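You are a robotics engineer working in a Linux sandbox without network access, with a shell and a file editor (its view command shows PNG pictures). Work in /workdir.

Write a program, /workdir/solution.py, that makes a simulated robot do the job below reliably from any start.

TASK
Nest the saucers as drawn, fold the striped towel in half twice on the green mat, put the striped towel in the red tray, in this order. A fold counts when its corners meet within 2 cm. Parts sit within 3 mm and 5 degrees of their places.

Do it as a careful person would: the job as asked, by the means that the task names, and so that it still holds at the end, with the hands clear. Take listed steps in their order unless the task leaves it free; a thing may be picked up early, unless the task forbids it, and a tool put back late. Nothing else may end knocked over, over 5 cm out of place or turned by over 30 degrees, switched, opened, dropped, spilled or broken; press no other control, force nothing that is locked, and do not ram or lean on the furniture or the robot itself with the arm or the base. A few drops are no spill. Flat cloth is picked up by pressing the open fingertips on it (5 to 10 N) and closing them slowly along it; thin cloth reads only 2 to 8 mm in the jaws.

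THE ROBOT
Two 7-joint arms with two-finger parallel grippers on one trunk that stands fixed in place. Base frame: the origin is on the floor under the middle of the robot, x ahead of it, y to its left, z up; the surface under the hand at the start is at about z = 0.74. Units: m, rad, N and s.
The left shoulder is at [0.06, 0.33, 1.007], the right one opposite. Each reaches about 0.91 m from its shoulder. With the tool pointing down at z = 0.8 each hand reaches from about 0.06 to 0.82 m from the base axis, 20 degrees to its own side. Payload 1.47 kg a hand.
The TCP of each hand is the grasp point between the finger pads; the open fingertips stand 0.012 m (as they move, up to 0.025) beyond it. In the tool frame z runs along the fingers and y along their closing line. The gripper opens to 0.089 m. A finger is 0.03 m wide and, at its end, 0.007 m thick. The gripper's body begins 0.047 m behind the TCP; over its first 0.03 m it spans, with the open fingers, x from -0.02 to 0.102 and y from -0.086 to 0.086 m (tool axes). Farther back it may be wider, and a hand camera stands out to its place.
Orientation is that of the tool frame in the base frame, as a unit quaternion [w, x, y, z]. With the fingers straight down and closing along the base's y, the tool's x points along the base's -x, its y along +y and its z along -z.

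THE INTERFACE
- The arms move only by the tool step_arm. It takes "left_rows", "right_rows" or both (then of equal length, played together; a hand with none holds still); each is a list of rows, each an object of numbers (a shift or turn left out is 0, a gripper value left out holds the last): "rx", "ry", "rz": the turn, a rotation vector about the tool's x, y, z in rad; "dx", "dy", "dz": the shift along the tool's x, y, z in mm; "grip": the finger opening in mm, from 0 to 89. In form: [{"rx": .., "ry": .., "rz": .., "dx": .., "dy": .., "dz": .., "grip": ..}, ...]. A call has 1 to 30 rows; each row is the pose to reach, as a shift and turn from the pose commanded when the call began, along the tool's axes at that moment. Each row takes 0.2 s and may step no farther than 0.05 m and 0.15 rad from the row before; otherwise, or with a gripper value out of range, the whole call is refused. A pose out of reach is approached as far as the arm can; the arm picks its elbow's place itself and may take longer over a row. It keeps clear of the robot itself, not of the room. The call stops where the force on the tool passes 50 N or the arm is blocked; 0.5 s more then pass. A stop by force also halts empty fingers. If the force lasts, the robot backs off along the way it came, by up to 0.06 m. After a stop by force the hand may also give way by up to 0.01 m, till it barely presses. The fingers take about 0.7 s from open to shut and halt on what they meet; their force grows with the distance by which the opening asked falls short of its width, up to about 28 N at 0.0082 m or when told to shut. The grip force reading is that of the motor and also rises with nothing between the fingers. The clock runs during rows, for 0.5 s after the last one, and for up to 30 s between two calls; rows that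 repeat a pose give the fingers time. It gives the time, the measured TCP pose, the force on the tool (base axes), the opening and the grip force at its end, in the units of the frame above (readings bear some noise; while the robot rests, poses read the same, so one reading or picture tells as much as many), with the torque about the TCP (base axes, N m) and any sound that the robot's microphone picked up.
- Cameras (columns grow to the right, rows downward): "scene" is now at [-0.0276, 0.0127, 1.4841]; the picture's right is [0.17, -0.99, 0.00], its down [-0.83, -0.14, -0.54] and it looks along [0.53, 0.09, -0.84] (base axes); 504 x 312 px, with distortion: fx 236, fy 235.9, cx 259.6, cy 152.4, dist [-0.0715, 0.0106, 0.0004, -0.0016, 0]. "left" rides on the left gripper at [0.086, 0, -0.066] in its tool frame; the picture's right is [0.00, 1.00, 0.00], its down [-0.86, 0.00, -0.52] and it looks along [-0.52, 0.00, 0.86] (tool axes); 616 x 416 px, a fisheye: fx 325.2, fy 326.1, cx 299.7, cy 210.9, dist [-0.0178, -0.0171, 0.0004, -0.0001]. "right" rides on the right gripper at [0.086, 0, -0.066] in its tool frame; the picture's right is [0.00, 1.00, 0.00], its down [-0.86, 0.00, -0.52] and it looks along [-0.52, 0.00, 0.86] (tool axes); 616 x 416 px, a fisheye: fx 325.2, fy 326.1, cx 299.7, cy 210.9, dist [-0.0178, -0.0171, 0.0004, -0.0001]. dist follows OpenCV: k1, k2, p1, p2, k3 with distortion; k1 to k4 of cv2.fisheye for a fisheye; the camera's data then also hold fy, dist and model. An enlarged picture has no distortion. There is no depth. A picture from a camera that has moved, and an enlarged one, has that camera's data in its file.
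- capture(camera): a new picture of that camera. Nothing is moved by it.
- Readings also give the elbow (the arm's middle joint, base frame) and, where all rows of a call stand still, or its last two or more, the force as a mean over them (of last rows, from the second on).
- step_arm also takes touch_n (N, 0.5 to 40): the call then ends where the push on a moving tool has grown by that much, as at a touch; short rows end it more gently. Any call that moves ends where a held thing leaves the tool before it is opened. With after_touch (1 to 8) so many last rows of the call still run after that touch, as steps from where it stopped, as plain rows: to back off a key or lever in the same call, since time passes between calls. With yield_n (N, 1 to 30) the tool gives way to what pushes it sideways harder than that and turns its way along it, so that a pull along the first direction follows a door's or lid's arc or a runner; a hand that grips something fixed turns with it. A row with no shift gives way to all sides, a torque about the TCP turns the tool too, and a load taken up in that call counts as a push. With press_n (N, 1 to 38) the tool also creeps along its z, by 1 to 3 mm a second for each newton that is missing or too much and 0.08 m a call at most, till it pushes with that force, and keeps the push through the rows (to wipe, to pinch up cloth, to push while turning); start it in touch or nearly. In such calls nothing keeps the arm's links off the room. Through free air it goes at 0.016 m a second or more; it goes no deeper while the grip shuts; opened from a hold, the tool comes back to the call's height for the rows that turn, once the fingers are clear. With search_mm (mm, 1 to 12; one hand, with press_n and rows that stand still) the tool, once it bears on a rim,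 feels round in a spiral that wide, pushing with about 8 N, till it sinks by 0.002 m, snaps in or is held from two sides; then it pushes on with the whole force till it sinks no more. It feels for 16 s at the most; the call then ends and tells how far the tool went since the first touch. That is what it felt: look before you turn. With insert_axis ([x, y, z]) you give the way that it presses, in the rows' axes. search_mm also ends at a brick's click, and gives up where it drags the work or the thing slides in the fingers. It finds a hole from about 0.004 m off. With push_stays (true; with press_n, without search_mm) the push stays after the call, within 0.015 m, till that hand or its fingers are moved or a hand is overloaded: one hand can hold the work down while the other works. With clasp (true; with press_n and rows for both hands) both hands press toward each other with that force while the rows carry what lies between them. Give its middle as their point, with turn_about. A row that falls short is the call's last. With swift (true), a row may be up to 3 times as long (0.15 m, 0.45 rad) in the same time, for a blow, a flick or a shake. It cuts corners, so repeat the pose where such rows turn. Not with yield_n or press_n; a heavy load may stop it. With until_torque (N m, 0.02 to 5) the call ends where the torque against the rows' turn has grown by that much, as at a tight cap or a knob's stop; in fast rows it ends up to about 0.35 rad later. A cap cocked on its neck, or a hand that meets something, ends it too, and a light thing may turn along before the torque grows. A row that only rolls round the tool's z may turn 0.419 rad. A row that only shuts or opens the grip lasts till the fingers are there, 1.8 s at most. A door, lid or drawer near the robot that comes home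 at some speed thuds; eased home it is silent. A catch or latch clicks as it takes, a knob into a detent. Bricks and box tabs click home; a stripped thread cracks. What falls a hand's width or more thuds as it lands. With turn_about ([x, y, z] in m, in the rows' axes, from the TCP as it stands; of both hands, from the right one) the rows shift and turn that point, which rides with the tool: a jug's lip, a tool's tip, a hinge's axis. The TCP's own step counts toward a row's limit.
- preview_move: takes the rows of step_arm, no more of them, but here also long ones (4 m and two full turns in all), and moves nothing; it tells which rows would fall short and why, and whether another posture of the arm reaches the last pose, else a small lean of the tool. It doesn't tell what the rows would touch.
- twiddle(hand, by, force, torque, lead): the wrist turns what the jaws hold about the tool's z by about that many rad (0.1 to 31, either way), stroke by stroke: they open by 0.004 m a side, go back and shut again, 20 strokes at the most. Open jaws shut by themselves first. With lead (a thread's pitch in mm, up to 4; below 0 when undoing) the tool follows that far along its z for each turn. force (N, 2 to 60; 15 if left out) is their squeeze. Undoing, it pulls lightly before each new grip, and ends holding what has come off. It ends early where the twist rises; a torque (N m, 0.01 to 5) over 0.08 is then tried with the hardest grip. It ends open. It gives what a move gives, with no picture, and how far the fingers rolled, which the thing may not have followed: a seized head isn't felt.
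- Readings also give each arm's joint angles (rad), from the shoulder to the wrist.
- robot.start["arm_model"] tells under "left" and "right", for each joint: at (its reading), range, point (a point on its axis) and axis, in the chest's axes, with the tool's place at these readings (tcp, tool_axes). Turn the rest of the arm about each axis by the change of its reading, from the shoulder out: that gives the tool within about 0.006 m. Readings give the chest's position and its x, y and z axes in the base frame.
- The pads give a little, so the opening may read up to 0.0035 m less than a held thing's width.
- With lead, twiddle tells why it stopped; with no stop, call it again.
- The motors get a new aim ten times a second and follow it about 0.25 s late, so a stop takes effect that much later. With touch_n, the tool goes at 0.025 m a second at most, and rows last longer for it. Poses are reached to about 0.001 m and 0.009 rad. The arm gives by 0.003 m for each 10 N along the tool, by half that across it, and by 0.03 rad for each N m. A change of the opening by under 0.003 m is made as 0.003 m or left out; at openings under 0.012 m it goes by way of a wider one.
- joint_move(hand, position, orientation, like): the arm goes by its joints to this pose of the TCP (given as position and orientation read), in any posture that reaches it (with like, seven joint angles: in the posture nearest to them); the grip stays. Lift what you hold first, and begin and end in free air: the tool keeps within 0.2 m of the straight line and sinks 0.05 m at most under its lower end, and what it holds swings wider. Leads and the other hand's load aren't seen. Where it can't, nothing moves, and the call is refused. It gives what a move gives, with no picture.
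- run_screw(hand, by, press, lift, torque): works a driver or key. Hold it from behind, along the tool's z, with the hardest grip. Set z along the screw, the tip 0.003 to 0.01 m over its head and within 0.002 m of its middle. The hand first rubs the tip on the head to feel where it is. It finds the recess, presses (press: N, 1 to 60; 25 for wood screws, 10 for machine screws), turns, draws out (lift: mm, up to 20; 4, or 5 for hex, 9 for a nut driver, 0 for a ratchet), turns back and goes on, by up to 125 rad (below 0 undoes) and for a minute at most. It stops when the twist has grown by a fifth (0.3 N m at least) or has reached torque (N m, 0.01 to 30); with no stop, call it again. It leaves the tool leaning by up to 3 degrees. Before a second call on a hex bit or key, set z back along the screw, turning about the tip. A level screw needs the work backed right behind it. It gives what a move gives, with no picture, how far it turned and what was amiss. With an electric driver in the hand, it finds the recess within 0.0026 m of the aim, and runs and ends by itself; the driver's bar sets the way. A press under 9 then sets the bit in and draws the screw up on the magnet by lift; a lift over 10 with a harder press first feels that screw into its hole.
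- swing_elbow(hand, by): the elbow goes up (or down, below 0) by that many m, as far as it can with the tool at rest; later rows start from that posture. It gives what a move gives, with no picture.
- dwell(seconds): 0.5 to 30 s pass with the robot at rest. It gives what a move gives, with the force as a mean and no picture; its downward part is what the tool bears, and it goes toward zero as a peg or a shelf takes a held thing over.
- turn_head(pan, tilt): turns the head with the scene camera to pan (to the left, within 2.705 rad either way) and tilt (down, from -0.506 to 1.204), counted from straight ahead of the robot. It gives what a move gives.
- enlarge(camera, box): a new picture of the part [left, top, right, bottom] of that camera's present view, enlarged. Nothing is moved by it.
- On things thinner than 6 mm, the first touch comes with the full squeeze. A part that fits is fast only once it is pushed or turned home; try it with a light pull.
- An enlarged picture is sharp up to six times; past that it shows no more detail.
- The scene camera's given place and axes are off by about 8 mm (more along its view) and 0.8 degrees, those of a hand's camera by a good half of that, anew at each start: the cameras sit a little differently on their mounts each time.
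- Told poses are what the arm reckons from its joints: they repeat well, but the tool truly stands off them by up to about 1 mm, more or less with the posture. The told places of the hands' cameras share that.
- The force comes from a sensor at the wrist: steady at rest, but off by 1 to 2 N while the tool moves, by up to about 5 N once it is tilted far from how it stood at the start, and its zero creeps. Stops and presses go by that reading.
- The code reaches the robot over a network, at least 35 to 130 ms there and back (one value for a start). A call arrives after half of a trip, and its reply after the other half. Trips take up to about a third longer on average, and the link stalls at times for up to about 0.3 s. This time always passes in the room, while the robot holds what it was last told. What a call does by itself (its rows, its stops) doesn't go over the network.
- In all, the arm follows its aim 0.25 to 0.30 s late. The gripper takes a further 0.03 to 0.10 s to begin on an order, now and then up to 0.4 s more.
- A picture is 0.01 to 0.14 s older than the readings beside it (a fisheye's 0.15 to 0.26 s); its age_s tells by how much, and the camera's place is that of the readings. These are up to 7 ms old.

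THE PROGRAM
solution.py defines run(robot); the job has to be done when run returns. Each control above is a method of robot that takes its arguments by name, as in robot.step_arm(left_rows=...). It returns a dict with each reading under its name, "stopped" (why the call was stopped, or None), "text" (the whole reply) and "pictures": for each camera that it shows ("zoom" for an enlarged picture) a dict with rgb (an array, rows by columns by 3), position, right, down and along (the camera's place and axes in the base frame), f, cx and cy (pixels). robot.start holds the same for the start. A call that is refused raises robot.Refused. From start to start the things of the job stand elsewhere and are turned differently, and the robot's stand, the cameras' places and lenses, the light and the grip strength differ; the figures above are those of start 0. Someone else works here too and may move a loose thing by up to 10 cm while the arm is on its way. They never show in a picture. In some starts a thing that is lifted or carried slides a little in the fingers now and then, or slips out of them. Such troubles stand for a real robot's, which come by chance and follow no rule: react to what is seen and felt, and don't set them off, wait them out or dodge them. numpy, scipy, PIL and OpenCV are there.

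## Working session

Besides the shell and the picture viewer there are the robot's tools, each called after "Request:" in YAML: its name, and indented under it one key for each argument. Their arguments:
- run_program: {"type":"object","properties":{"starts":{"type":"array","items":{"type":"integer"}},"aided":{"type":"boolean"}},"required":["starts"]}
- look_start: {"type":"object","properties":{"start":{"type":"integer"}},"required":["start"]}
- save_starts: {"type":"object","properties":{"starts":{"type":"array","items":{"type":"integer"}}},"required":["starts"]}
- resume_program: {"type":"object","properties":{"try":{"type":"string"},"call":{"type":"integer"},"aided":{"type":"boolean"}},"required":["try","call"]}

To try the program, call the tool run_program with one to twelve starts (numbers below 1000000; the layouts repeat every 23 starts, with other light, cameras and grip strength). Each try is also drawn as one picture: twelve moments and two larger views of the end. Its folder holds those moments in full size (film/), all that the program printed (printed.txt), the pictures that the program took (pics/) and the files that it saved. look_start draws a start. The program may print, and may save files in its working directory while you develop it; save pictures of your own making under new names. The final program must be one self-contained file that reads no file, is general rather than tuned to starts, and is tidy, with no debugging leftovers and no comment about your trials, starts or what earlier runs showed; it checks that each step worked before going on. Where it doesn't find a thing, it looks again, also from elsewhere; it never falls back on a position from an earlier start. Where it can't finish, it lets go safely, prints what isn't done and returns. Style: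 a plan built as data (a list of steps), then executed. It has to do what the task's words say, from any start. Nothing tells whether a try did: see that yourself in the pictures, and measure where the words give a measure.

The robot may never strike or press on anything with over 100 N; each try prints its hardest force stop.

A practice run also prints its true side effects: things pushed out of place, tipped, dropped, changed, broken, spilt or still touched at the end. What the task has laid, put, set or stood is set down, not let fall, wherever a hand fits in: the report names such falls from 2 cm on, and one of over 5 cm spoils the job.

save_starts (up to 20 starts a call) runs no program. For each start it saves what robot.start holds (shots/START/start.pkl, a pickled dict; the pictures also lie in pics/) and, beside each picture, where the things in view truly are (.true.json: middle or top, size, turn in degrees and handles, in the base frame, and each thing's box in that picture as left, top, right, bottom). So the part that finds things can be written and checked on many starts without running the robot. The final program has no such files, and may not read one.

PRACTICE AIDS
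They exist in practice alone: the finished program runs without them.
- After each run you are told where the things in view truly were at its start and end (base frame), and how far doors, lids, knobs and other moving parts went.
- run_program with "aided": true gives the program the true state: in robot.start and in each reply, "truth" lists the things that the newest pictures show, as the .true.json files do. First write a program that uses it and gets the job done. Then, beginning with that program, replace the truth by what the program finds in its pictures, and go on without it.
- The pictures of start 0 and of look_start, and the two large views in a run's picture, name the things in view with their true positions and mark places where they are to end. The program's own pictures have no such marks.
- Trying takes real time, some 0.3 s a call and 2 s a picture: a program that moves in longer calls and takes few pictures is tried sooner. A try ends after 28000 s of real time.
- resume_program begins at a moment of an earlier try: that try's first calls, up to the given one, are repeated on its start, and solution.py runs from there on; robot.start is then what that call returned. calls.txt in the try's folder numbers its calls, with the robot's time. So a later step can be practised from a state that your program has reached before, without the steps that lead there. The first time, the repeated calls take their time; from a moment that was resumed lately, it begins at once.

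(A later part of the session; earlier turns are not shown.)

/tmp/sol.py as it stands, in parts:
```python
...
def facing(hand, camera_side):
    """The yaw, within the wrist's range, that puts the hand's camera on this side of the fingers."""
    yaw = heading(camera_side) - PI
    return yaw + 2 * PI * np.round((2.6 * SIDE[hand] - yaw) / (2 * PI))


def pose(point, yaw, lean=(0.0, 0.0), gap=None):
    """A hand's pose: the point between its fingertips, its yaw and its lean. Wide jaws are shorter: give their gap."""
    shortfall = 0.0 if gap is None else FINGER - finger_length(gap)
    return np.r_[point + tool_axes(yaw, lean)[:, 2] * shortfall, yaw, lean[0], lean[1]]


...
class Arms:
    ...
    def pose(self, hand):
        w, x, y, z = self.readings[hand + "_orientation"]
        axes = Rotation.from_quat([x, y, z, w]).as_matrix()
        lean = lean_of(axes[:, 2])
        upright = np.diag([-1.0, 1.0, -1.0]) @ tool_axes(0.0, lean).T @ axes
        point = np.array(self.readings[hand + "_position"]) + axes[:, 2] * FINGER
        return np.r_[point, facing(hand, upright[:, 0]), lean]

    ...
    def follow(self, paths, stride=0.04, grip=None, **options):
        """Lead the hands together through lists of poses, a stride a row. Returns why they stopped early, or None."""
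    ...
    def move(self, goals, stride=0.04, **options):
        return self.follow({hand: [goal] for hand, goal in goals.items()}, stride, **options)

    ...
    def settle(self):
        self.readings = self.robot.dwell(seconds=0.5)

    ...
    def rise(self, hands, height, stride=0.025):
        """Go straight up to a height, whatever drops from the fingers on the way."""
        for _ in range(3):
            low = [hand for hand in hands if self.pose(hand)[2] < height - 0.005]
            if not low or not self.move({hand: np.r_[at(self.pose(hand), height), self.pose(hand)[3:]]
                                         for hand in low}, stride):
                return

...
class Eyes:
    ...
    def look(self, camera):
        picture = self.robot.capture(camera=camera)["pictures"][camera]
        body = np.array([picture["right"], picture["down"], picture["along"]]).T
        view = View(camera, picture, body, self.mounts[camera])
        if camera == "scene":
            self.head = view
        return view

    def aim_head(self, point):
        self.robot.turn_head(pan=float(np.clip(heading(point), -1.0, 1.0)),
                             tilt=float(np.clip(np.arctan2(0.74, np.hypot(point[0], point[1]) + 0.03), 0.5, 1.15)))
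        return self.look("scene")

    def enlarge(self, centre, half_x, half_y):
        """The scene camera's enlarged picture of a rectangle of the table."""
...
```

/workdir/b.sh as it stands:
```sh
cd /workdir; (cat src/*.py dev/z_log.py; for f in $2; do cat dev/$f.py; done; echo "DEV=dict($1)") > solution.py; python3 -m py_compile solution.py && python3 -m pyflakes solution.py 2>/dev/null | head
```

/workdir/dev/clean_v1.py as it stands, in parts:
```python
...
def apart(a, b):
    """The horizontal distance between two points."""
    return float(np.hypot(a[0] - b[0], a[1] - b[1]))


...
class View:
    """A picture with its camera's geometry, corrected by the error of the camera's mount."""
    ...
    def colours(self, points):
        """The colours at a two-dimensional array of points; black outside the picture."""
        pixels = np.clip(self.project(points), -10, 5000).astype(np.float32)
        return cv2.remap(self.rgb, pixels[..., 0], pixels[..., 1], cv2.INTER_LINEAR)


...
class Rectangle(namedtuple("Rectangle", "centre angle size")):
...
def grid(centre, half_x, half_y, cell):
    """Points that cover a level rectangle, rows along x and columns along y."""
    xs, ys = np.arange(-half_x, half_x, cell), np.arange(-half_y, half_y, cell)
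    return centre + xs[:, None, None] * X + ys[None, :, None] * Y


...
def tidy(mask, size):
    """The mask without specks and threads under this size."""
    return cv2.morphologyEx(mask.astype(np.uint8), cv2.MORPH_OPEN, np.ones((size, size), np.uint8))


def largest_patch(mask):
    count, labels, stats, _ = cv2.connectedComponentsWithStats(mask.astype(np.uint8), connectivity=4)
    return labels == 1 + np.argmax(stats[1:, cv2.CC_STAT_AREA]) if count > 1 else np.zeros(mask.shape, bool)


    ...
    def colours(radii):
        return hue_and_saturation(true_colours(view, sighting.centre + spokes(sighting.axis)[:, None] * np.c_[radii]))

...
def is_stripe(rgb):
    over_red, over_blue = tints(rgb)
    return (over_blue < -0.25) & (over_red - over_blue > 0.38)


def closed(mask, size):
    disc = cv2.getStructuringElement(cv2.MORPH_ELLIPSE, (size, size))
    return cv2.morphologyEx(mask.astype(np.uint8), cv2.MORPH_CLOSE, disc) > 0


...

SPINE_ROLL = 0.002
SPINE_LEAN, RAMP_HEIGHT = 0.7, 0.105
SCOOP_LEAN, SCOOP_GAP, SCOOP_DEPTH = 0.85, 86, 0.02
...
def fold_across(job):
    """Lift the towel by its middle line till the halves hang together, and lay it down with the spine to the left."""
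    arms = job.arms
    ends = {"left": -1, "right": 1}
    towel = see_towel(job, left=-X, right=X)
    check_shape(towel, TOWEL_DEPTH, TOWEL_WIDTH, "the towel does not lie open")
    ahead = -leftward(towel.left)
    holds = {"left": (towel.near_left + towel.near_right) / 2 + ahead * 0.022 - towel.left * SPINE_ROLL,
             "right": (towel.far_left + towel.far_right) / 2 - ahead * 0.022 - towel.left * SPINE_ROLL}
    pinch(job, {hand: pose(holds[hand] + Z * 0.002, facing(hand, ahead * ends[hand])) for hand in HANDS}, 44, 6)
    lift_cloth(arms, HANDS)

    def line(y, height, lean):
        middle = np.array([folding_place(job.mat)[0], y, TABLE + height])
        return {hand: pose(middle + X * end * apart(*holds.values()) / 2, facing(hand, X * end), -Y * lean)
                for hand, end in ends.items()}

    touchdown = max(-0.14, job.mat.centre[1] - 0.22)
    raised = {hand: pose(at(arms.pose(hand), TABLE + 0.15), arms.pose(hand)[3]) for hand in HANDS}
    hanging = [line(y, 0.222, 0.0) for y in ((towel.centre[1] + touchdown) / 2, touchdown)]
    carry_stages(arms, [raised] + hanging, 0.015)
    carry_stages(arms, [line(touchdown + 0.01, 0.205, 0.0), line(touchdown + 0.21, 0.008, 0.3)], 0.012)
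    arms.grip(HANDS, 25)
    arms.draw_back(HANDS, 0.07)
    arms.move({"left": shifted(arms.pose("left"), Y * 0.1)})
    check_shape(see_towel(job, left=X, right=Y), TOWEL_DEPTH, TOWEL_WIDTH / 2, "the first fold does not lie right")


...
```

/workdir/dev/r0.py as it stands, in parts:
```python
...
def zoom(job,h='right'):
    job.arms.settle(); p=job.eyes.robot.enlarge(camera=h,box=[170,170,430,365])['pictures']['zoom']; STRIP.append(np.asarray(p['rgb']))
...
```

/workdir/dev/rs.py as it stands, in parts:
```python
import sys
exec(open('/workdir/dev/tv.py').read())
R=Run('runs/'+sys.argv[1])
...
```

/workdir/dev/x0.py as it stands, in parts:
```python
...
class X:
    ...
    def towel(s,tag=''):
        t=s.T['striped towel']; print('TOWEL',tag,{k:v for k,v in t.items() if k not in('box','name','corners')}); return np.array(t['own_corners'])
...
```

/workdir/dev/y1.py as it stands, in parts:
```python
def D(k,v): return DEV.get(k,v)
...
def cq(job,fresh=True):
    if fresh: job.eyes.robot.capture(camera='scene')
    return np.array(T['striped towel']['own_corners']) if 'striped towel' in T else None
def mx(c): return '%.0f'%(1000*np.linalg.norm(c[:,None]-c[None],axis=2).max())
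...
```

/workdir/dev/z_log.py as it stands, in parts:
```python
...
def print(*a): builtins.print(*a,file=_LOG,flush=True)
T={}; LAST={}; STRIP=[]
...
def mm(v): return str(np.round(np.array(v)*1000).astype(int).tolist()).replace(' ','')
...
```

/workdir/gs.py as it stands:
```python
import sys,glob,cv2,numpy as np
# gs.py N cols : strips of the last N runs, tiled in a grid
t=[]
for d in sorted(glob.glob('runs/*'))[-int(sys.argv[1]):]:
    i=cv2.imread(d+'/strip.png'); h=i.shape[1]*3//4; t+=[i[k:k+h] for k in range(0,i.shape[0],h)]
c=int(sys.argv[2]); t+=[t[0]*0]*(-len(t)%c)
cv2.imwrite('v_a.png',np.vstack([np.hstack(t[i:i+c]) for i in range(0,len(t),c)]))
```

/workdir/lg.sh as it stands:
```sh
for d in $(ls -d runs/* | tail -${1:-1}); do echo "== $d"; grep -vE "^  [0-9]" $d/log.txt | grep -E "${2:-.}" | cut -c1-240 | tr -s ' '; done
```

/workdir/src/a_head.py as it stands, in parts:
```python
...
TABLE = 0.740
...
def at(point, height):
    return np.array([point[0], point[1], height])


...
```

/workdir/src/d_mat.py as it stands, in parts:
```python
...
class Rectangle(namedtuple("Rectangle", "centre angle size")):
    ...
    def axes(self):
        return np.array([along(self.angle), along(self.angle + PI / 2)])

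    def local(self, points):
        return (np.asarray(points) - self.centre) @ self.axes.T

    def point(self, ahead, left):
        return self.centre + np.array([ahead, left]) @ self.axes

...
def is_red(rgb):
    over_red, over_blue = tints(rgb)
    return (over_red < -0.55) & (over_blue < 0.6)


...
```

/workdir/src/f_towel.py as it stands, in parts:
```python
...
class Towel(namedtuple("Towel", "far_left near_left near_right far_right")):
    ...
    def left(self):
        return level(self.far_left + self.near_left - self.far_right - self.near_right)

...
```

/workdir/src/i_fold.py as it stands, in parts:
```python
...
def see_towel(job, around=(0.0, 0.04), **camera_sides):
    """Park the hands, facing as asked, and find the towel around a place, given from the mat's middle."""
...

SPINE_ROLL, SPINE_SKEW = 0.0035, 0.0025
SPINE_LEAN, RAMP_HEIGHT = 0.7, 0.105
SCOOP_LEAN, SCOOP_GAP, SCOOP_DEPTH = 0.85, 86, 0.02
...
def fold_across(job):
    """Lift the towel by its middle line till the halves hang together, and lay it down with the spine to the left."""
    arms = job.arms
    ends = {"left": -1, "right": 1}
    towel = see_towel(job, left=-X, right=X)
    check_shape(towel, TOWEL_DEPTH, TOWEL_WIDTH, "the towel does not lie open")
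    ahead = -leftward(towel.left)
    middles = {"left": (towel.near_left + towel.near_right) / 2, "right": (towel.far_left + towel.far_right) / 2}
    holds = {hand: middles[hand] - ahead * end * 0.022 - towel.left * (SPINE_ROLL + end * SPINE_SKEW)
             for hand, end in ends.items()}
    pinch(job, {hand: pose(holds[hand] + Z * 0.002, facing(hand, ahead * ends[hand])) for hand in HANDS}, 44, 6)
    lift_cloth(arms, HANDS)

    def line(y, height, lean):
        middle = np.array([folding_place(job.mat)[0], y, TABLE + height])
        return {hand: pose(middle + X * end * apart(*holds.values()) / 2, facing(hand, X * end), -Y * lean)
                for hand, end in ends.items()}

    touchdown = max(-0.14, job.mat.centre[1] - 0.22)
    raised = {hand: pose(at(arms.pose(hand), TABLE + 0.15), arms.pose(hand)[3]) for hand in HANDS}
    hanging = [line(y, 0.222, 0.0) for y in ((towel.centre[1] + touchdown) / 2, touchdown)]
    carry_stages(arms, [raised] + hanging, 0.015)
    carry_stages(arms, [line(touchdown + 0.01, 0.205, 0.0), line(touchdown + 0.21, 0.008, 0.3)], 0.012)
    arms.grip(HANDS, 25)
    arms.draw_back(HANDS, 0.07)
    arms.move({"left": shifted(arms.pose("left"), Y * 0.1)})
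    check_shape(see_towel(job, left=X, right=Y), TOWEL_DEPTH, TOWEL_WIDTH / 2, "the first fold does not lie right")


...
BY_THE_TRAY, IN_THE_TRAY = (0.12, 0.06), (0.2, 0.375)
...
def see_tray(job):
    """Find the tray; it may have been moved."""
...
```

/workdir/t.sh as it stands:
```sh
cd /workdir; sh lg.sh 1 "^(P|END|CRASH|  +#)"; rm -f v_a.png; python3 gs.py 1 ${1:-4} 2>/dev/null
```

```bash
cd /workdir; python3 - <<'E'
p='src/i_fold.py'; s=open(p).read()
s=s.replace("SPINE_ROLL, SPINE_SKEW = 0.0035, 0.0025\n","SPINE_ROLL = 0.002\n")
s=s.replace('''    middles = {"left": (towel.near_left + towel.near_right) / 2, "right": (towel.far_left + towel.far_right) / 2}
    holds = {hand: middles[hand] - ahead * end * 0.022 - towel.left * (SPINE_ROLL + end * SPINE_SKEW)
             for hand, end in ends.items()}
''','''    holds = {"left": (towel.near_left + towel.near_right) / 2 + ahead * 0.022 - towel.left * SPINE_ROLL,
             "right": (towel.far_left + towel.far_right) / 2 - ahead * 0.022 - towel.left * SPINE_ROLL}
''')
open(p,'w').write(s)
E
cat src/*.py | diff - dev/clean_v1.py; for s in 6 9 13; do echo $s; grep -E "^  1[0-9][0-9] .*left" runs/195_start$s/log.txt | tail -17 | head -12| cut -c1-130; done; grep -E "^P (bitten|lifted|towed)" runs/1[789]*/log.txt | cut -c6-170
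```

```text
746c746
< GIVE_AT_TOUCH = 0.0003
---
> GIVE_AT_TOUCH = 0.0006
945c945
<         plumbing = np.clip(askew, -0.0008, 0.0008) * [1, 1, 0]
---
>         plumbing = np.clip(askew, -0.0006, 0.0006) * [1, 1, 0]
6
  120 t219.8 left [0.625, 0.1463, 0.8937] F [-0.4, -0.1, -0.5] op 0.0888 0.1 j [0.688, 0.571] 
  121 t223.0 left [0.3999, 0.4999, 1.005] F [-0.6, -0.4, -0.2] op 0.0888 0.0 j [0.342, 0.995] 
  122 t224.2 left [0.3999, 0.4997, 1.0054] F [-0.6, -0.3, 0.1] op 0.0888 0.0 j [-0.003, 1.105] 
  125 t227.9 left [0.6401, 0.236, 0.826] F [-0.6, -0.5, -0.1] op 0.0456 0.0 j [0.276, 0.169] 
  126 t228.9 left [0.6395, 0.2358, 0.7952] F [-0.3, -0.6, 0.2] op 0.0456 0.1 j [0.26, 0.178] 
  128 t230.8 left [0.6385, 0.2354, 0.7683] F [-0.4, -0.5, 0.2] op 0.0456 0.0 j [0.251, 0.178] 
  129 t232.4 left [0.6387, 0.236, 0.7664] F [-5.5, 1.9, 9.5] op 0.0468 1.7 j [0.246, 0.187] 
  130 t236.1 left [0.6409, 0.2164, 0.7673] F [-0.8, 2.4, 7.5] op 0.0112 27.1 j [0.284, 0.166] 
  132 t239.0 left [0.6394, 0.2155, 0.8055] F [-0.5, -0.5, -0.3] op 0.01 24.2 j [0.295, 0.168] 
  133 t243.8 left [0.6276, 0.4975, 0.7772] F [-0.4, -0.4, 0.3] op 0.0092 22.2 j [0.335, -0.618] 
  135 t245.6 left [0.6253, 0.4479, 0.7742] F [-0.2, 0.0, 0.2] op 0.0092 22.4 j [0.354, -0.574] 
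  136 t246.6 left [0.6263, 0.46, 0.7757] F [-0.4, -0.4, 0.1] op 0.0092 22.6 j [0.349, -0.588] 
9
  102 t195.2 left [0.6775, 0.0817, 0.8234] F [-0.3, 0.0, 0.0] op 0.0463 0.0 j [0.559, 0.602] 
  103 t196.2 left [0.6771, 0.0798, 0.7954] F [0.9, 0.4, 0.8] op 0.0463 0.1 j [0.539, 0.607] 
  105 t198.9 left [0.6761, 0.0786, 0.7675] F [0.2, -0.1, -0.1] op 0.0463 0.1 j [0.52, 0.604] 
  106 t200.5 left [0.6763, 0.078, 0.7672] F [-5.1, 2.3, 9.9] op 0.0473 2.1 j [0.513, 0.609] 
  107 t204.3 left [0.6787, 0.0598, 0.7674] F [0.7, 2.8, 6.7] op 0.012 26.3 j [0.538, 0.6] 
  109 t207.1 left [0.677, 0.0589, 0.8053] F [0.0, 0.0, -0.4] op 0.0101 20.7 j [0.555, 0.597] 
  110 t212.1 left [0.6731, 0.3454, 0.7779] F [0.0, 1.0, 0.8] op 0.0096 19.6 j [0.761, -0.208] 
  112 t214.1 left [0.6704, 0.2935, 0.7753] F [0.2, 1.8, 0.9] op 0.0096 20.2 j [0.768, -0.15] 
  113 t215.3 left [0.6711, 0.3079, 0.7751] F [0.5, 1.1, 0.7] op 0.0096 19.6 j [0.764, -0.166] 
  114 t216.5 left [0.6711, 0.3078, 0.7751] F [0.6, 1.2, 0.3] op 0.0216 0.1 j [0.763, -0.166] 
  115 t218.2 left [0.6709, 0.3524, 0.8413] F [0.6, 0.3, 0.3] op 0.0216 0.0 j [0.789, -0.187] 
  116 t219.3 left [0.6711, 0.3533, 0.8902] F [0.2, 1.3, 0.6] op 0.0216 0.0 j [0.836, -0.141] 
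13
  115 t210.9 left [0.624, -0.0043, 0.8128] F [0.3, -0.1, 0.4] op 0.0884 0.2 j [0.616, 0.813] stopped in row 3 (left hand): the hel
  116 t212.4 left [0.6236, -0.0046, 0.8934] F [-0.2, -0.3, -0.5] op 0.0884 0.0 j [0.637, 0.771] 
  117 t216.9 left [0.4008, 0.4995, 1.0036] F [-0.1, -0.3, 0.0] op 0.0884 0.1 j [0.25, 1.023] 
  120 t220.5 left [0.6376, 0.0802, 0.8252] F [0.6, -0.1, 0.2] op 0.046 0.1 j [0.585, 0.639] 
  121 t222.3 left [0.6316, 0.0797, 0.7945] F [0.0, -0.1, 0.0] op 0.046 0.0 j [0.564, 0.644] 
  123 t224.3 left [0.6329, 0.0788, 0.7686] F [-0.1, 0.1, -0.1] op 0.046 0.0 j [0.536, 0.656] 
  124 t225.9 left [0.6332, 0.0779, 0.7663] F [-4.7, 2.4, 9.7] op 0.0468 1.9 j [0.529, 0.665] 
  125 t229.8 left [0.6354, 0.0604, 0.7666] F [-1.9, 4.5, 8.6] op 0.012 23.6 j [0.548, 0.651] 
  127 t232.6 left [0.6346, 0.0596, 0.8062] F [-0.1, 0.1, -0.2] op 0.0116 22.5 j [0.576, 0.639] 
  128 t238.4 left [0.6214, 0.3465, 0.7745] F [-0.1, -0.1, 0.0] op 0.0116 22.0 j [0.785, -0.257] 
  130 t240.2 left [0.6239, 0.2976, 0.7764] F [-0.1, 0.3, -0.1] op 0.0116 22.0 j [0.798, -0.197] 
  131 t241.3 left [0.6225, 0.3104, 0.7757] F [-0.1, 0.0, -0.2] op 0.0116 22.4 j [0.796, -0.222] 
170_start11/log.txt:P lifted 4.0 18 max 22 mid [-9,3] N [18,-1] F [-7,-4] dz [1,6,4,3]
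171_start22/log.txt:P lifted 9.5 15 max 21 mid [3,-2] N [20,-2] F [-6,-6] dz [1,6,1,2]
182_start6/log.txt:P bitten N [-2,-7,2] F [0,0] Bf [-6,4] Bn [4,9,1]
182_start6/log.txt:P lifted N [-2,-7,3] F [0,0] Bf [-6,7] Bn [4,8,1]
182_start6/log.txt:P towed N [-4,3,11] F [-6,-1] Bf [-34,-3] Bn [-17,-3,30]
183_start6/log.txt:P towed N [-1,-7,8] F [-2,-1] Bf [-30,0] Bn [-16,2,27]
186_start6/log.txt:P bitten 9.2 max 21 rel Bf: Tf [-1,4,1] Tn [-3,-9,0] Bn [-4,11,5] Bf [-107,-310] z 1
186_start6/log.txt:P lifted 3.6 max 20 rel Bf: Tf [-1,8,2] Tn [-3,-2,2] Bn [-3,18,5] Bf [-108,-310] z 1
193_start6/log.txt:P bitten 10.8 max 14 rel Bf: Tf [0,2,2] Tn [2,-8,2] Bn [3,6,5] Bf [-93,-335] F 6.8 z3.5
193_start6/log.txt:P lifted 10.4 max 20 rel Bf: Tf [0,1,2] Tn [2,-8,2] Bn [0,12,5] Bf [-93,-337] F -0.4 z41.3
193_start6/log.txt:P towed 9.6 max 24 rel Bf: Tf [0,0,2] Tn [3,-5,2] Bn [3,19,5] Bf [-125,-60] F -0.2 z17.8
194_start6/log.txt:P towed max 20 Bf [-102,-78,5] Tf [-102,-78,7] Tn [-96,-83,8] Bn [-97,-63,10] F [-0.6, -0.3, 0.2] hand [0,61] z16.5
195_start13/log.txt:P towed max 60 Bf [-109,-80,5] Tf [-71,-95,11] Tn [-115,-54,6] Bn [-116,-61,8] F [-0.1, -0.1, 0.0] hand [-2,59] z14.7
195_start6/log.txt:P towed max 29 Bf [-85,-85,5] Tf [-88,-84,6] Tn [-88,-89,8] Bn [-99,-62,10] F [-0.4, -0.4, 0.3] hand [2,60] z17.4
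195_start9/log.txt:P towed max 17 Bf [-104,-60,5] Tf [-104,-59,7] Tn [-106,-67,8] Bn [-100,-51,10] F [0.0, 1.0, 0.8] hand [2,61] z18.1
```

```bash
cd /workdir; python3 - <<'E'
import cv2,glob,numpy as np
ims=[]
for d in ['195_start6','195_start9','194_start6','191_start1002','191_start1004','191_start1001']:
    fs=sorted(glob.glob(f'runs/{d}/pics/*zoom.png'))
    import json
    f=fs[-3] if d.startswith('195') else fs[-2] if d.startswith('191') else fs[-2]
    im=cv2.imread(f); print(f,im.shape); ims.append(cv2.resize(im,(520,390)))
cv2.imwrite('v_b.png',np.vstack([np.hstack(ims[:3]),np.hstack(ims[3:])]))
E
```

```text
runs/195_start6/pics/170_zoom.png (313, 504, 3)
runs/195_start9/pics/146_zoom.png (313, 504, 3)
runs/194_start6/pics/184_zoom.png (313, 504, 3)
runs/191_start1002/pics/330_zoom.png (313, 504, 3)
runs/191_start1004/pics/332_zoom.png (313, 504, 3)
runs/191_start1001/pics/297_zoom.png (313, 504, 3)
```

View /workdir/v_b.png

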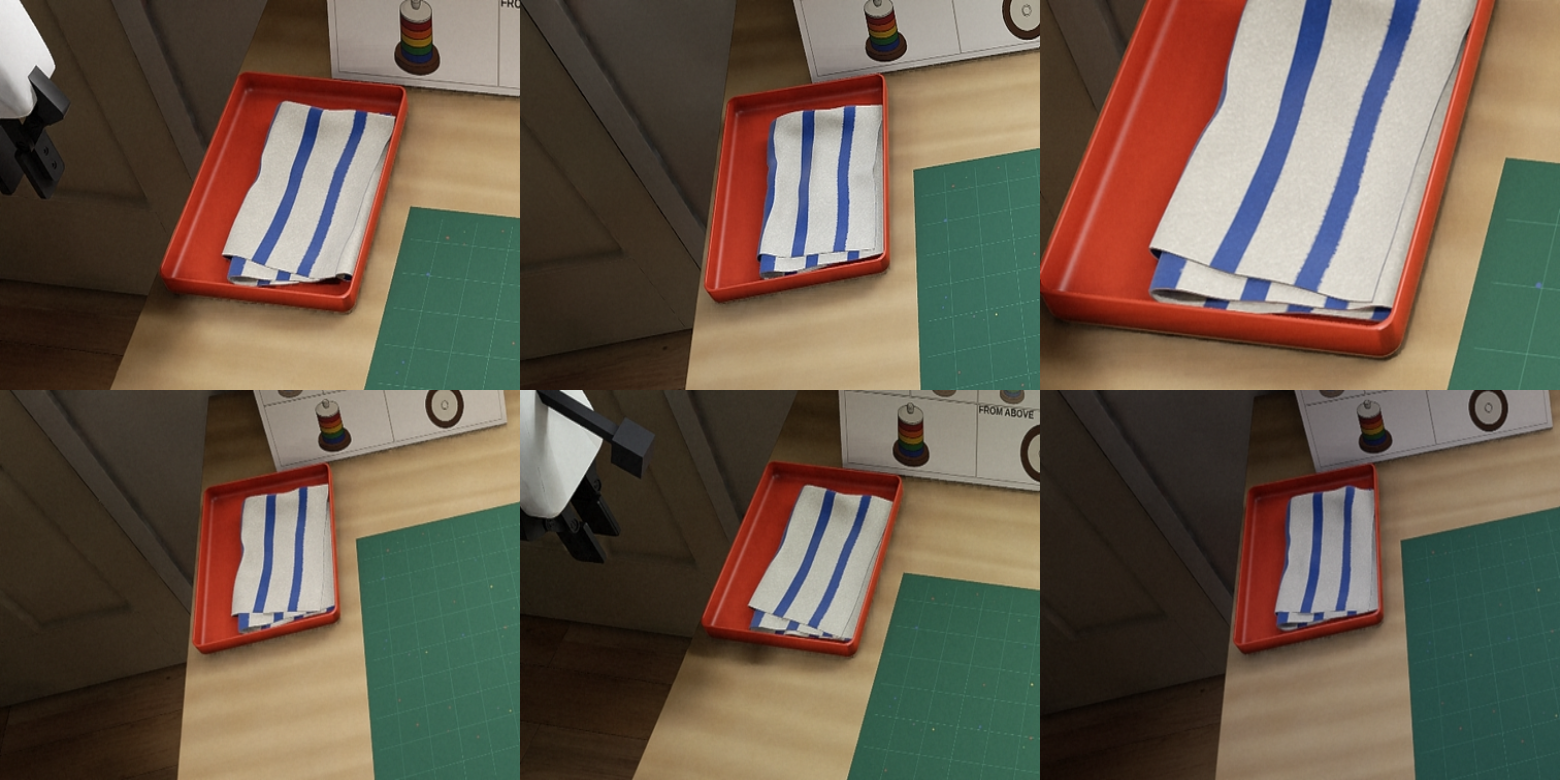

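```bash
cd /workdir; sed -n 135,142p runs/195_start6/calls.txt; cat > dev/y13.py <<'E'
def main(job):
    arms=job.arms
    job.eyes.aim_head(job.mat.centre)
    towel, tray = see_towel(job, IN_THE_TRAY, left=X), see_tray(job)
    def pr(tag,pic=0):
        c=cq(job); h=arms.pose('left')[:3]
        if c is None: return
        L=lambda q: mm(np.r_[tray.local(q),q[2]-TABLE])
        print('P',tag,'max',mx(c),'Bf',L(c[0]),'Tf',L(c[3]),'Tn',L(c[2]),'Bn',L(c[1]),'F',arms.readings['left_ft_force'],'hand',mm(tray.local(h)),'z%.1f'%((h[2]-TABLE)*1000),'top %.0f'%((T['striped towel']['top_z']-TABLE)*1000))
        if pic: STRIP.append(job.eyes.enlarge(at(tray.point(-0.06,-0.02),TABLE+0.01),0.07,0.10).rgb)
    pr('free',1); print('P outline',''.join(mm(tray.local(q)) for q in towel))
    x,y=tray.local(towel.near_right); yaw=facing('left',tray.axes[0])
    for sx,path in D('paths',()):
        P=lambda l,h: pose(at(tray.point(x+sx,y+l),TABLE+0.004+h),yaw)
        arms.follow({'left':[P(path[0][0],0.06),P(*path[0])]},0.03,grip=0)
        for w in path[1:]: arms.move({'left':P(*w)},0.006); pr('at %s'%(w,))
        arms.rise(['left'],TABLE+0.09); pr('up',1)
E
sh b.sh "paths=[(0.025,[(0.012,0.03),(-0.015,0.009),(-0.05,0.008),(-0.09,0.008)])]" "r0 mt y1 y13"
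```

```text
135 245.6 s step_arm
136 246.6 s step_arm
137 247.8 s step_arm
138 249.4 s step_arm
139 250.4 s step_arm
140 252.6 s step_arm
141 253.9 s joint_move
142 254.0 s enlarge
```

Request:
resume_program:
  try: "195_start6"
  call: 138
  aided: true

```text
start 6: the program ran to its end; ended at 268 s after 23 calls; force stops 0; side effects: none; picture: runs/196_start6/film.png
truly, at the start (base frame, m): blue mixing saucer middle [0.29, -0.413, 0.753], turned 78.0 degrees; green mixing saucer middle [0.463, -0.311, 0.755], turned -106.0 degrees; yellow mixing saucer middle [0.37, -0.28, 0.755], turned -143.0 degrees; orange mixing saucer middle [0.528, -0.409, 0.754], turned 123.0 degrees; red mixing saucer middle [0.392, -0.403, 0.755], turned 78.0 degrees; saucer lid middle [0.248, -0.294, 0.76], turned 140.0 degrees; striped towel middle [0.306, 0.424, 0.728], its own corners [[0.482, 0.558, 0.664], [0.184, 0.556, 0.632], [0.178, 0.246, 0.684], [0.431, 0.212, 0.744]], 78% lying open; green mat top [0.425, 0.05, 0.74], turned -90.0 degrees; linen tray top [0.625, 0.425, 0.744], turned -90.0 degrees; saucer board middle [0.425, -0.305, 0.743], turned -90.0 degrees; saucer stand middle [0.555, -0.257, 0.753], turned -90.0 degrees; red tray middle [0.625, 0.425, 0.752], turned -90.0 degrees
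truly, at the end (base frame, m): blue mixing saucer middle [0.29, -0.413, 0.753], turned 78.0 degrees; green mixing saucer middle [0.463, -0.311, 0.755], turned -106.0 degrees; yellow mixing saucer middle [0.37, -0.28, 0.755], turned -143.0 degrees; orange mixing saucer middle [0.528, -0.409, 0.754], turned 123.0 degrees; red mixing saucer middle [0.392, -0.403, 0.755], turned 78.0 degrees; saucer lid middle [0.248, -0.294, 0.76], turned 140.0 degrees; striped towel middle [0.614, 0.4, 0.749], its own corners [[0.513, 0.326, 0.745], [0.511, 0.347, 0.75], [0.511, 0.328, 0.748], [0.51, 0.328, 0.746]], 27% lying open; green mat top [0.425, 0.05, 0.74], turned -90.0 degrees; linen tray top [0.625, 0.425, 0.744], turned -90.0 degrees; red tray middle [0.625, 0.425, 0.752], turned -90.0 degrees; saucer board middle [0.425, -0.305, 0.743], turned -90.0 degrees; saucer leaflet middle [0.879, 0.215, 0.873], turned -90.0 degrees; saucer stand middle [0.555, -0.257, 0.753], turned -90.0 degrees
```

```bash
cd /workdir; sh t.sh 3
```

```text
== runs/196_start6
P pick 202.6 250.3
P free max 22 Bf [-110,-98,5] Tf [-113,-96,6] Tn [-112,-96,8] Bn [-112,-77,10] F [-0.7, -0.5, -0.1] hand [-224,76] z238.9 top 31
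P outline [102,-85][118,50][-109,54][-107,-87]
P at (-0.015, 0.009) max 22 Bf [-110,-98,5] Tf [-113,-96,6] Tn [-112,-96,8] Bn [-112,-77,10] F [-0.6, -0.5, 0.4] hand [-85,39] z12.7 top 31
P at (-0.05, 0.008) max 22 Bf [-110,-98,5] Tf [-113,-96,6] Tn [-112,-96,8] Bn [-112,-77,10] F [-0.4, -0.4, 0.1] hand [-84,4] z12.3 top 31
P at (-0.09, 0.008) max 22 Bf [-110,-98,5] Tf [-113,-96,6] Tn [-112,-96,8] Bn [-112,-77,10] F [-0.5, -0.3, -0.2] hand [-85,-36] z11.7 top 31
P up max 22 Bf [-110,-98,5] Tf [-113,-96,6] Tn [-112,-96,8] Bn [-112,-77,10] F [-0.9, -0.7, -0.4] hand [-85,-36] z90.4 top 31
```

```bash
cd /workdir; python3 - <<'E'
import cv2,glob,numpy as np
fs=sorted(glob.glob('runs/196_start6/pics/*zoom.png'))[-2:]; print(fs)
cv2.imwrite('v_b.png',np.hstack([cv2.resize((255*(cv2.imread(f)/255)**0.7).astype(np.uint8),None,fx=1.5,fy=1.5) for f in fs]))
E
```

```text
['runs/196_start6/pics/182_zoom.png', 'runs/196_start6/pics/192_zoom.png']
```

View /workdir/v_b.png

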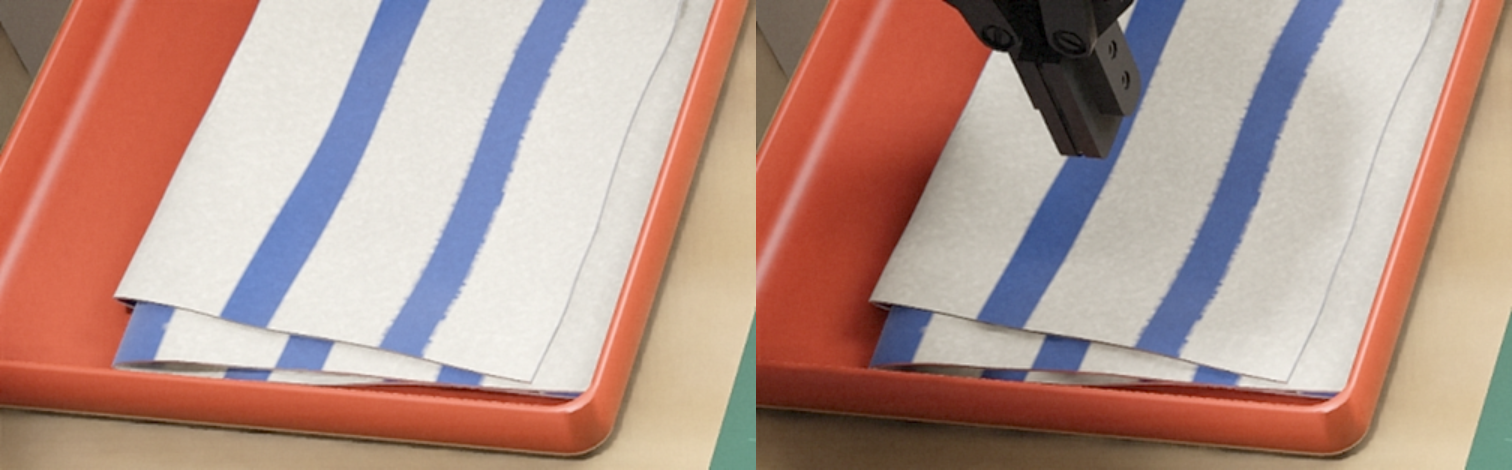

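```bash
cd /workdir; python3 - <<'E'
p='dev/y13.py'; s=open(p).read()
s=s[:s.index("    x,y=tray.local")]+'''    x,y=tray.local(towel.near_right); yaw=facing('left',tray.axes[0])
    def hv():
        arms.settle(); STRIP.append(job.eyes.look('left').rgb)
    if D('look',0):
        arms.move({'left':pose(at(tray.point(-0.02,0.03),TABLE+0.07),facing('left',Y))},grip=89); hv()
        arms.move({'left':pose(at(tray.point(-0.05,0.0),TABLE+0.07),facing('left',-X))},grip=89); hv()
    for path in D('paths',()):
        P=lambda a,l,h: pose(at(tray.point(x+a,y+l),TABLE+0.004+h),yaw)
        arms.follow({'left':[P(*path[0][:2],0.06),P(*path[0])]},0.03,grip=D('G',0))
        for w in path[1:]: arms.move({'left':P(*w)},0.006); pr('at %s'%(w,))
        arms.rise(['left'],TABLE+0.12); pr('up',1)
'''
open(p,'w').write(s)
E
sh b.sh "look=1,paths=[[(0.105,-0.015,0.03),(0.10,-0.015,0.008),(0.07,-0.015,0.007),(0.03,-0.015,0.007)]]" "r0 mt y1 y13"
```

```text
(no output)
```

Request:
resume_program:
  try: "195_start6"
  call: 138
  aided: true

```text
start 6: the program ran to its end; ended at 286 s after 31 calls; force stops 0; side effects: none; picture: runs/197_start6/film.png
truly, at the start (base frame, m): blue mixing saucer middle [0.29, -0.413, 0.753], turned 78.0 degrees; green mixing saucer middle [0.463, -0.311, 0.755], turned -106.0 degrees; yellow mixing saucer middle [0.37, -0.28, 0.755], turned -143.0 degrees; orange mixing saucer middle [0.528, -0.409, 0.754], turned 123.0 degrees; red mixing saucer middle [0.392, -0.403, 0.755], turned 78.0 degrees; saucer lid middle [0.248, -0.294, 0.76], turned 140.0 degrees; striped towel middle [0.306, 0.424, 0.728], its own corners [[0.482, 0.558, 0.664], [0.184, 0.556, 0.632], [0.178, 0.246, 0.684], [0.431, 0.212, 0.744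]], 78% lying open; green mat top [0.425, 0.05, 0.74], turned -90.0 degrees; linen tray top [0.625, 0.425, 0.744], turned -90.0 degrees; saucer board middle [0.425, -0.305, 0.743], turned -90.0 degrees; saucer stand middle [0.555, -0.257, 0.753], turned -90.0 degrees; red tray middle [0.625, 0.425, 0.752], turned -90.0 degrees
truly, at the end (base frame, m): blue mixing saucer middle [0.29, -0.413, 0.753], turned 78.0 degrees; green mixing saucer middle [0.463, -0.311, 0.755], turned -106.0 degrees; yellow mixing saucer middle [0.37, -0.28, 0.755], turned -143.0 degrees; orange mixing saucer middle [0.528, -0.409, 0.754], turned 123.0 degrees; red mixing saucer middle [0.392, -0.403, 0.755], turned 78.0 degrees; saucer lid middle [0.248, -0.294, 0.76], turned 140.0 degrees; striped towel middle [0.578, 0.417, 0.751], its own corners [[0.511, 0.324, 0.745], [0.495, 0.34, 0.748], [0.507, 0.324, 0.748], [0.505, 0.324, 0.746]], 24% lying open; green mat top [0.425, 0.05, 0.74], turned -90.0 degrees; linen tray top [0.625, 0.425, 0.744], turned -90.0 degrees; red tray middle [0.625, 0.425, 0.752], turned -90.0 degrees; saucer board middle [0.425, -0.305, 0.743], turned -90.0 degrees; saucer stand middle [0.555, -0.257, 0.753], turned -90.0 degrees; saucer leaflet middle [0.879, 0.215, 0.873], turned -90.0 degrees
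```

```bash
cd /workdir; sh lg.sh 1 "^(P|CRASH|  +#)"; python3 - <<'E'
import cv2,glob,numpy as np
d=sorted(glob.glob('runs/*'))[-1]
fs=sorted(glob.glob(d+'/pics/*left.png'))[-2:]+sorted(glob.glob(d+'/pics/*zoom.png'))[-2:]; print(fs)
ims=[cv2.resize((255*(cv2.imread(f)/255)**0.7).astype(np.uint8),(740,500)) for f in fs]
cv2.imwrite('v_b.png',np.vstack([np.hstack(ims[:2]),np.hstack(ims[2:])]))
E
```

```text
== runs/197_start6
P pick 202.6 250.3
P free max 22 Bf [-110,-98,5] Tf [-113,-96,6] Tn [-112,-96,8] Bn [-112,-77,10] F [-0.5, -0.3, -0.1] hand [-223,76] z239.2 top 31
P outline [94,-85][116,50][-109,54][-107,-87]
P at (0.1, -0.015, 0.008) max 23 Bf [-110,-98,5] Tf [-113,-96,7] Tn [-112,-96,8] Bn [-112,-76,10] F [-0.7, -0.3, 1.3] hand [-9,39] z12.0 top 31
P at (0.07, -0.015, 0.007) max 18 Bf [-111,-100,5] Tf [-116,-100,6] Tn [-114,-100,8] Bn [-119,-85,10] F [-0.4, -0.1, 0.5] hand [-39,39] z11.0 top 32
P at (0.03, -0.015, 0.007) max 21 Bf [-112,-100,5] Tf [-118,-100,6] Tn [-116,-100,8] Bn [-126,-85,8] F [-0.3, -0.2, 0.2] hand [-80,39] z10.6 top 42
P up max 23 Bf [-112,-100,5] Tf [-118,-100,6] Tn [-116,-100,8] Bn [-128,-84,8] F [-0.8, -0.2, -0.3] hand [-80,39] z119.6 top 44
['runs/197_start6/pics/185_left.png', 'runs/197_start6/pics/190_left.png', 'runs/197_start6/pics/182_zoom.png', 'runs/197_start6/pics/201_zoom.png']
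```

View /workdir/v_b.png

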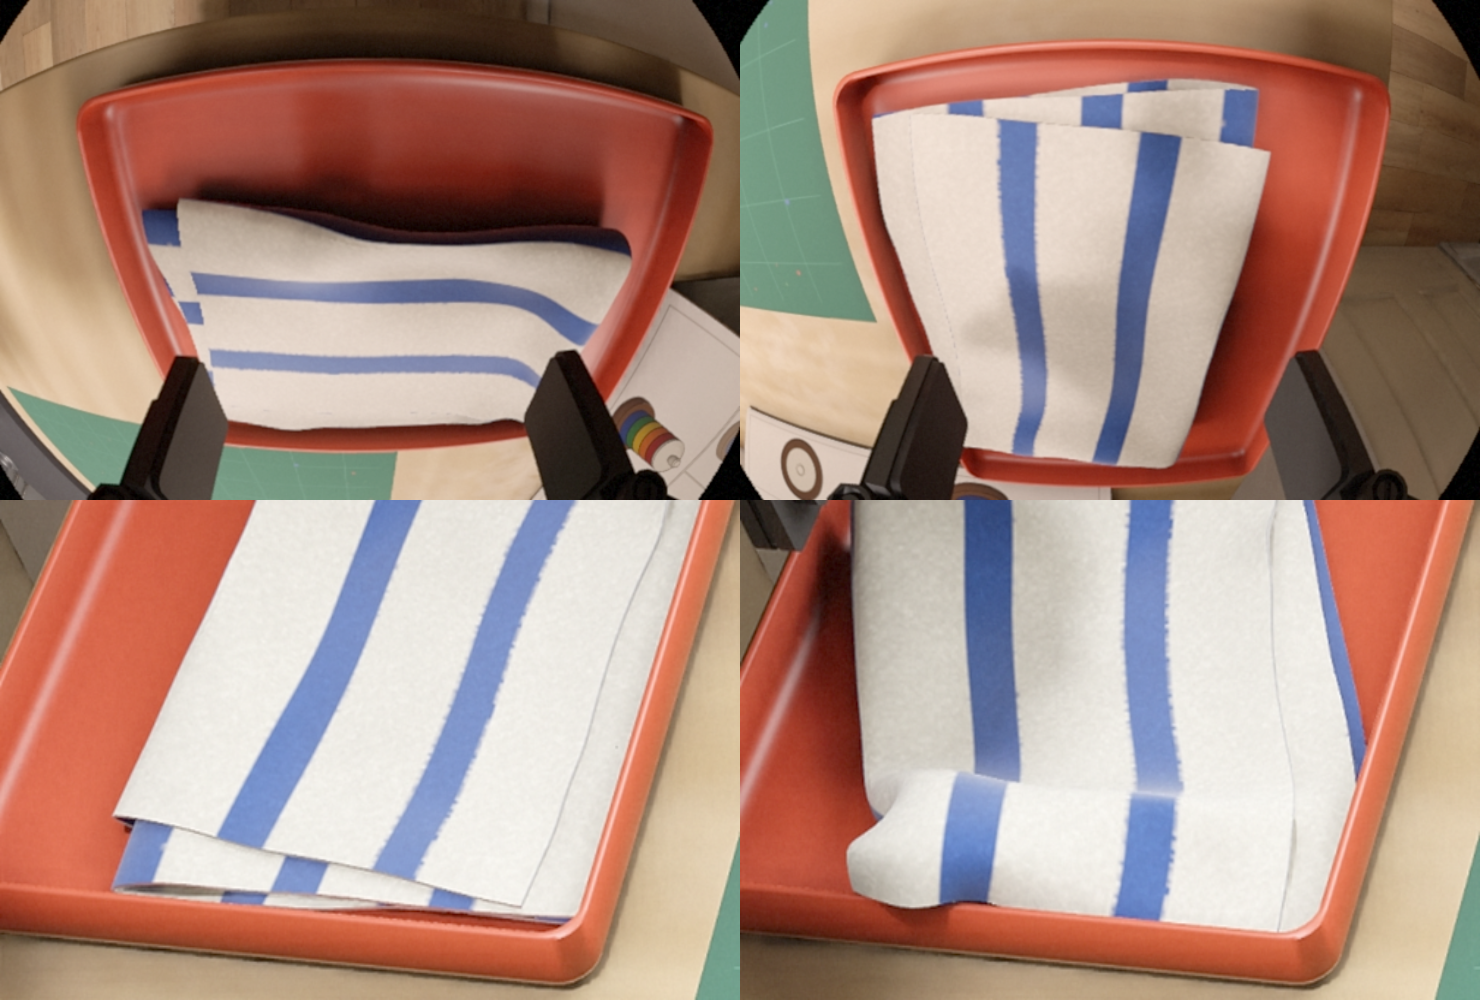

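```bash
cd /workdir; cat > /tmp/top.py <<'E'
import sys,json,glob,os
sys.path.insert(0,'/workdir/dev')
from clean_v1 import *
from PIL import Image
def load(f):
    p=json.load(open(f[:-4]+'.json')); p['rgb']=np.asarray(Image.open(f).convert('RGB')); return p
rows=[]
for d in sys.argv[1:]:
    fs=sorted(glob.glob(f'runs/{d}/pics/*zoom.png')); ims=[]; last=None
    for f in fs[::-1]:
        v=View('scene',load(f),np.eye(3)); pts=grid(np.array([0.55,0.15,TABLE+0.006]),0.35,0.45,0.003)
        s=tidy(is_stripe(v.colours(pts)),2)>0; s=largest_patch(closed(s,21))
        if s.sum()<500: continue
        c=pts[s].mean(0); ext=np.ptp(pts[s],axis=0)
        if ext[:2].min()>0.19: break
        if last is not None and apart(c,last)<0.025: continue
        last=c; im=v.colours(grid(c,0.14,0.14,0.0008))[::-1,::-1]; im=im/np.percentile(im,99)*255
        ims.insert(0,cv2.putText(np.clip(im,0,255).astype(np.uint8).copy(),d[4:]+' '+os.path.basename(f)[:3],(5,15),0,0.5,(255,255,0)))
    ims=(ims[-4:]+[np.zeros_like(ims[0])]*4)[:4]; rows.append(np.hstack(ims))
Image.fromarray(np.vstack(rows)).save('/workdir/v_b.png')
E
python3 /tmp/top.py 195_start6 195_start9 191_start1002 191_start1001
```

```text
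(no output)
```

View /workdir/v_b.png

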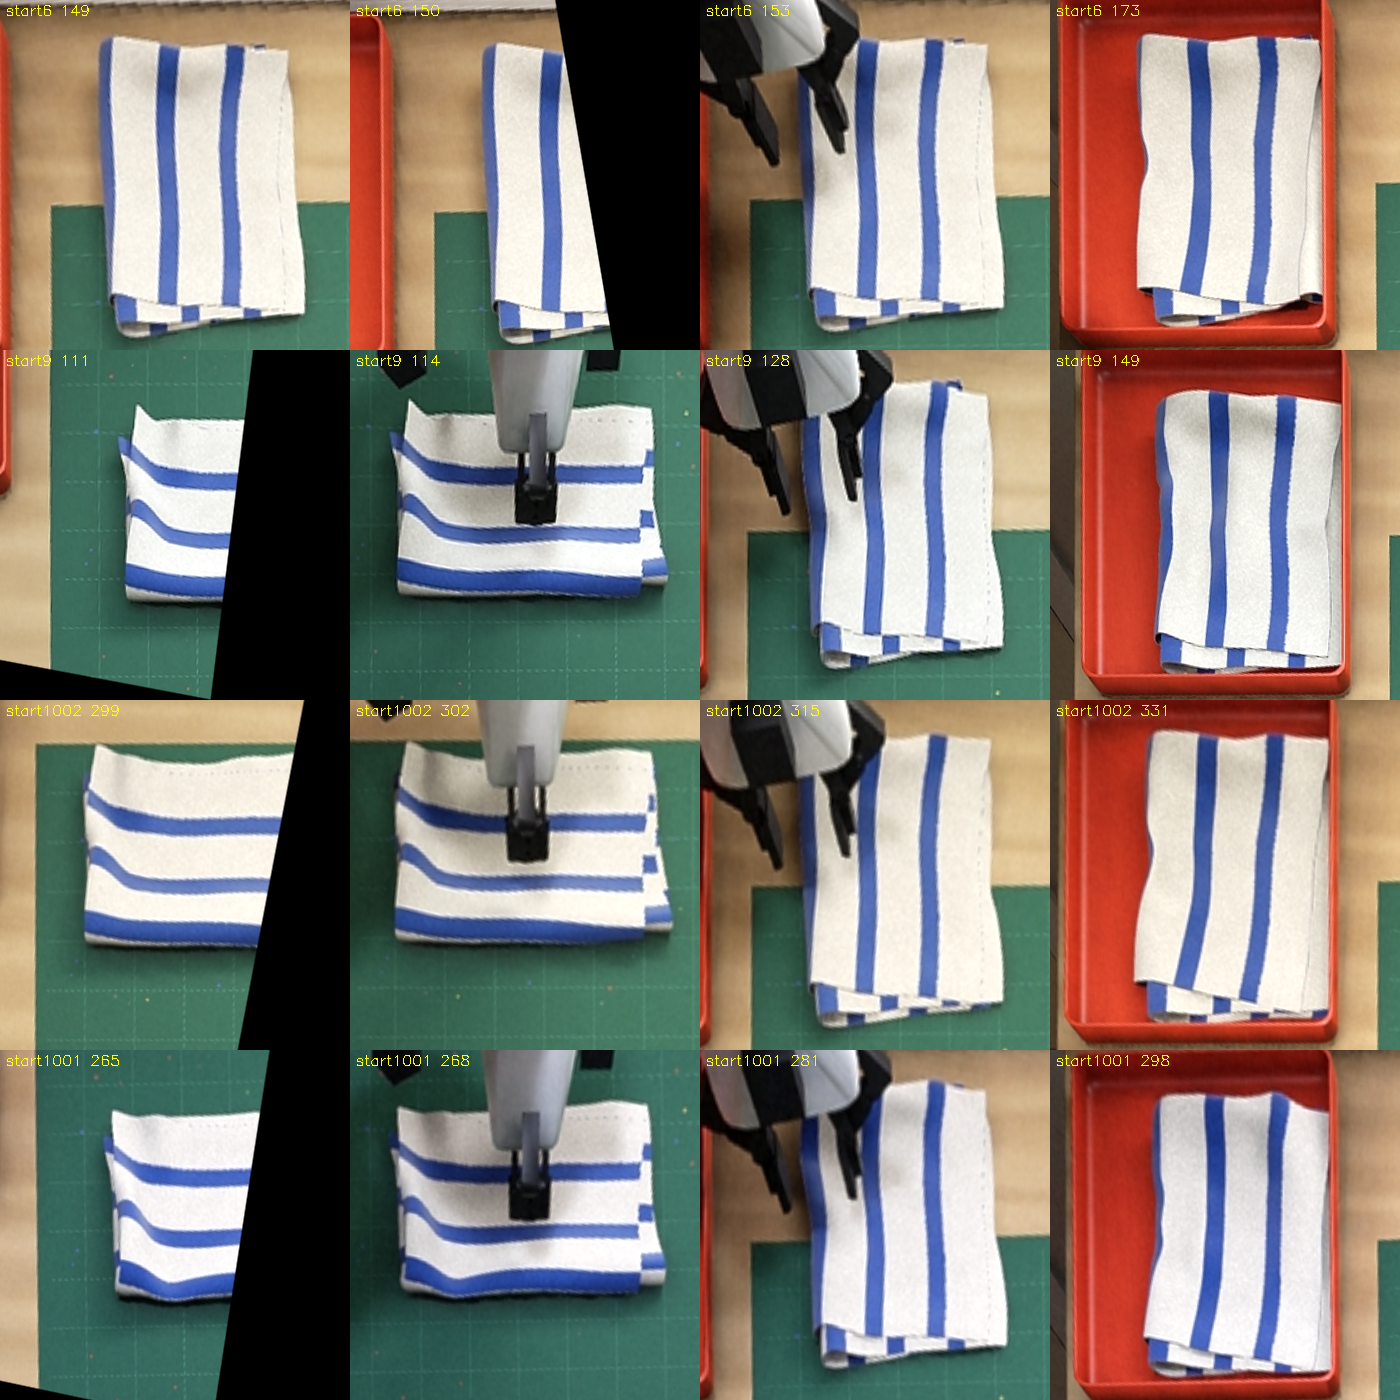

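```bash
cd /workdir; python3 - <<'E'
p='dev/y13.py'; s=open(p).read()
s=s.replace("    def hv():","""    pts=grid(at(tray.centre,TABLE+0.008),0.125,0.095,0.001); rgb=job.towel_view.colours(pts); L=tray.local(pts[tidy(~is_red(rgb),5)>0])
    print('P crease',[(a,round(1000*L[np.abs(L[:,0]-x-a/1000)<0.003][:,1].max())) for a in range(10,200,20)])
    y=np.percentile(L[np.abs(L[:,0]-x-0.04)<0.015][:,1],99.5)
    def hv():""")
open(p,'w').write(s)
E
sh b.sh "paths=[[(0.04,0.02,0.002),(0.04,0.004,0.002),(0.04,-0.002,0.010),(0.04,-0.010,0.015),(0.04,-0.02,0.014)]]" "r0 mt y1 y13"
```

```text
(no output)
```

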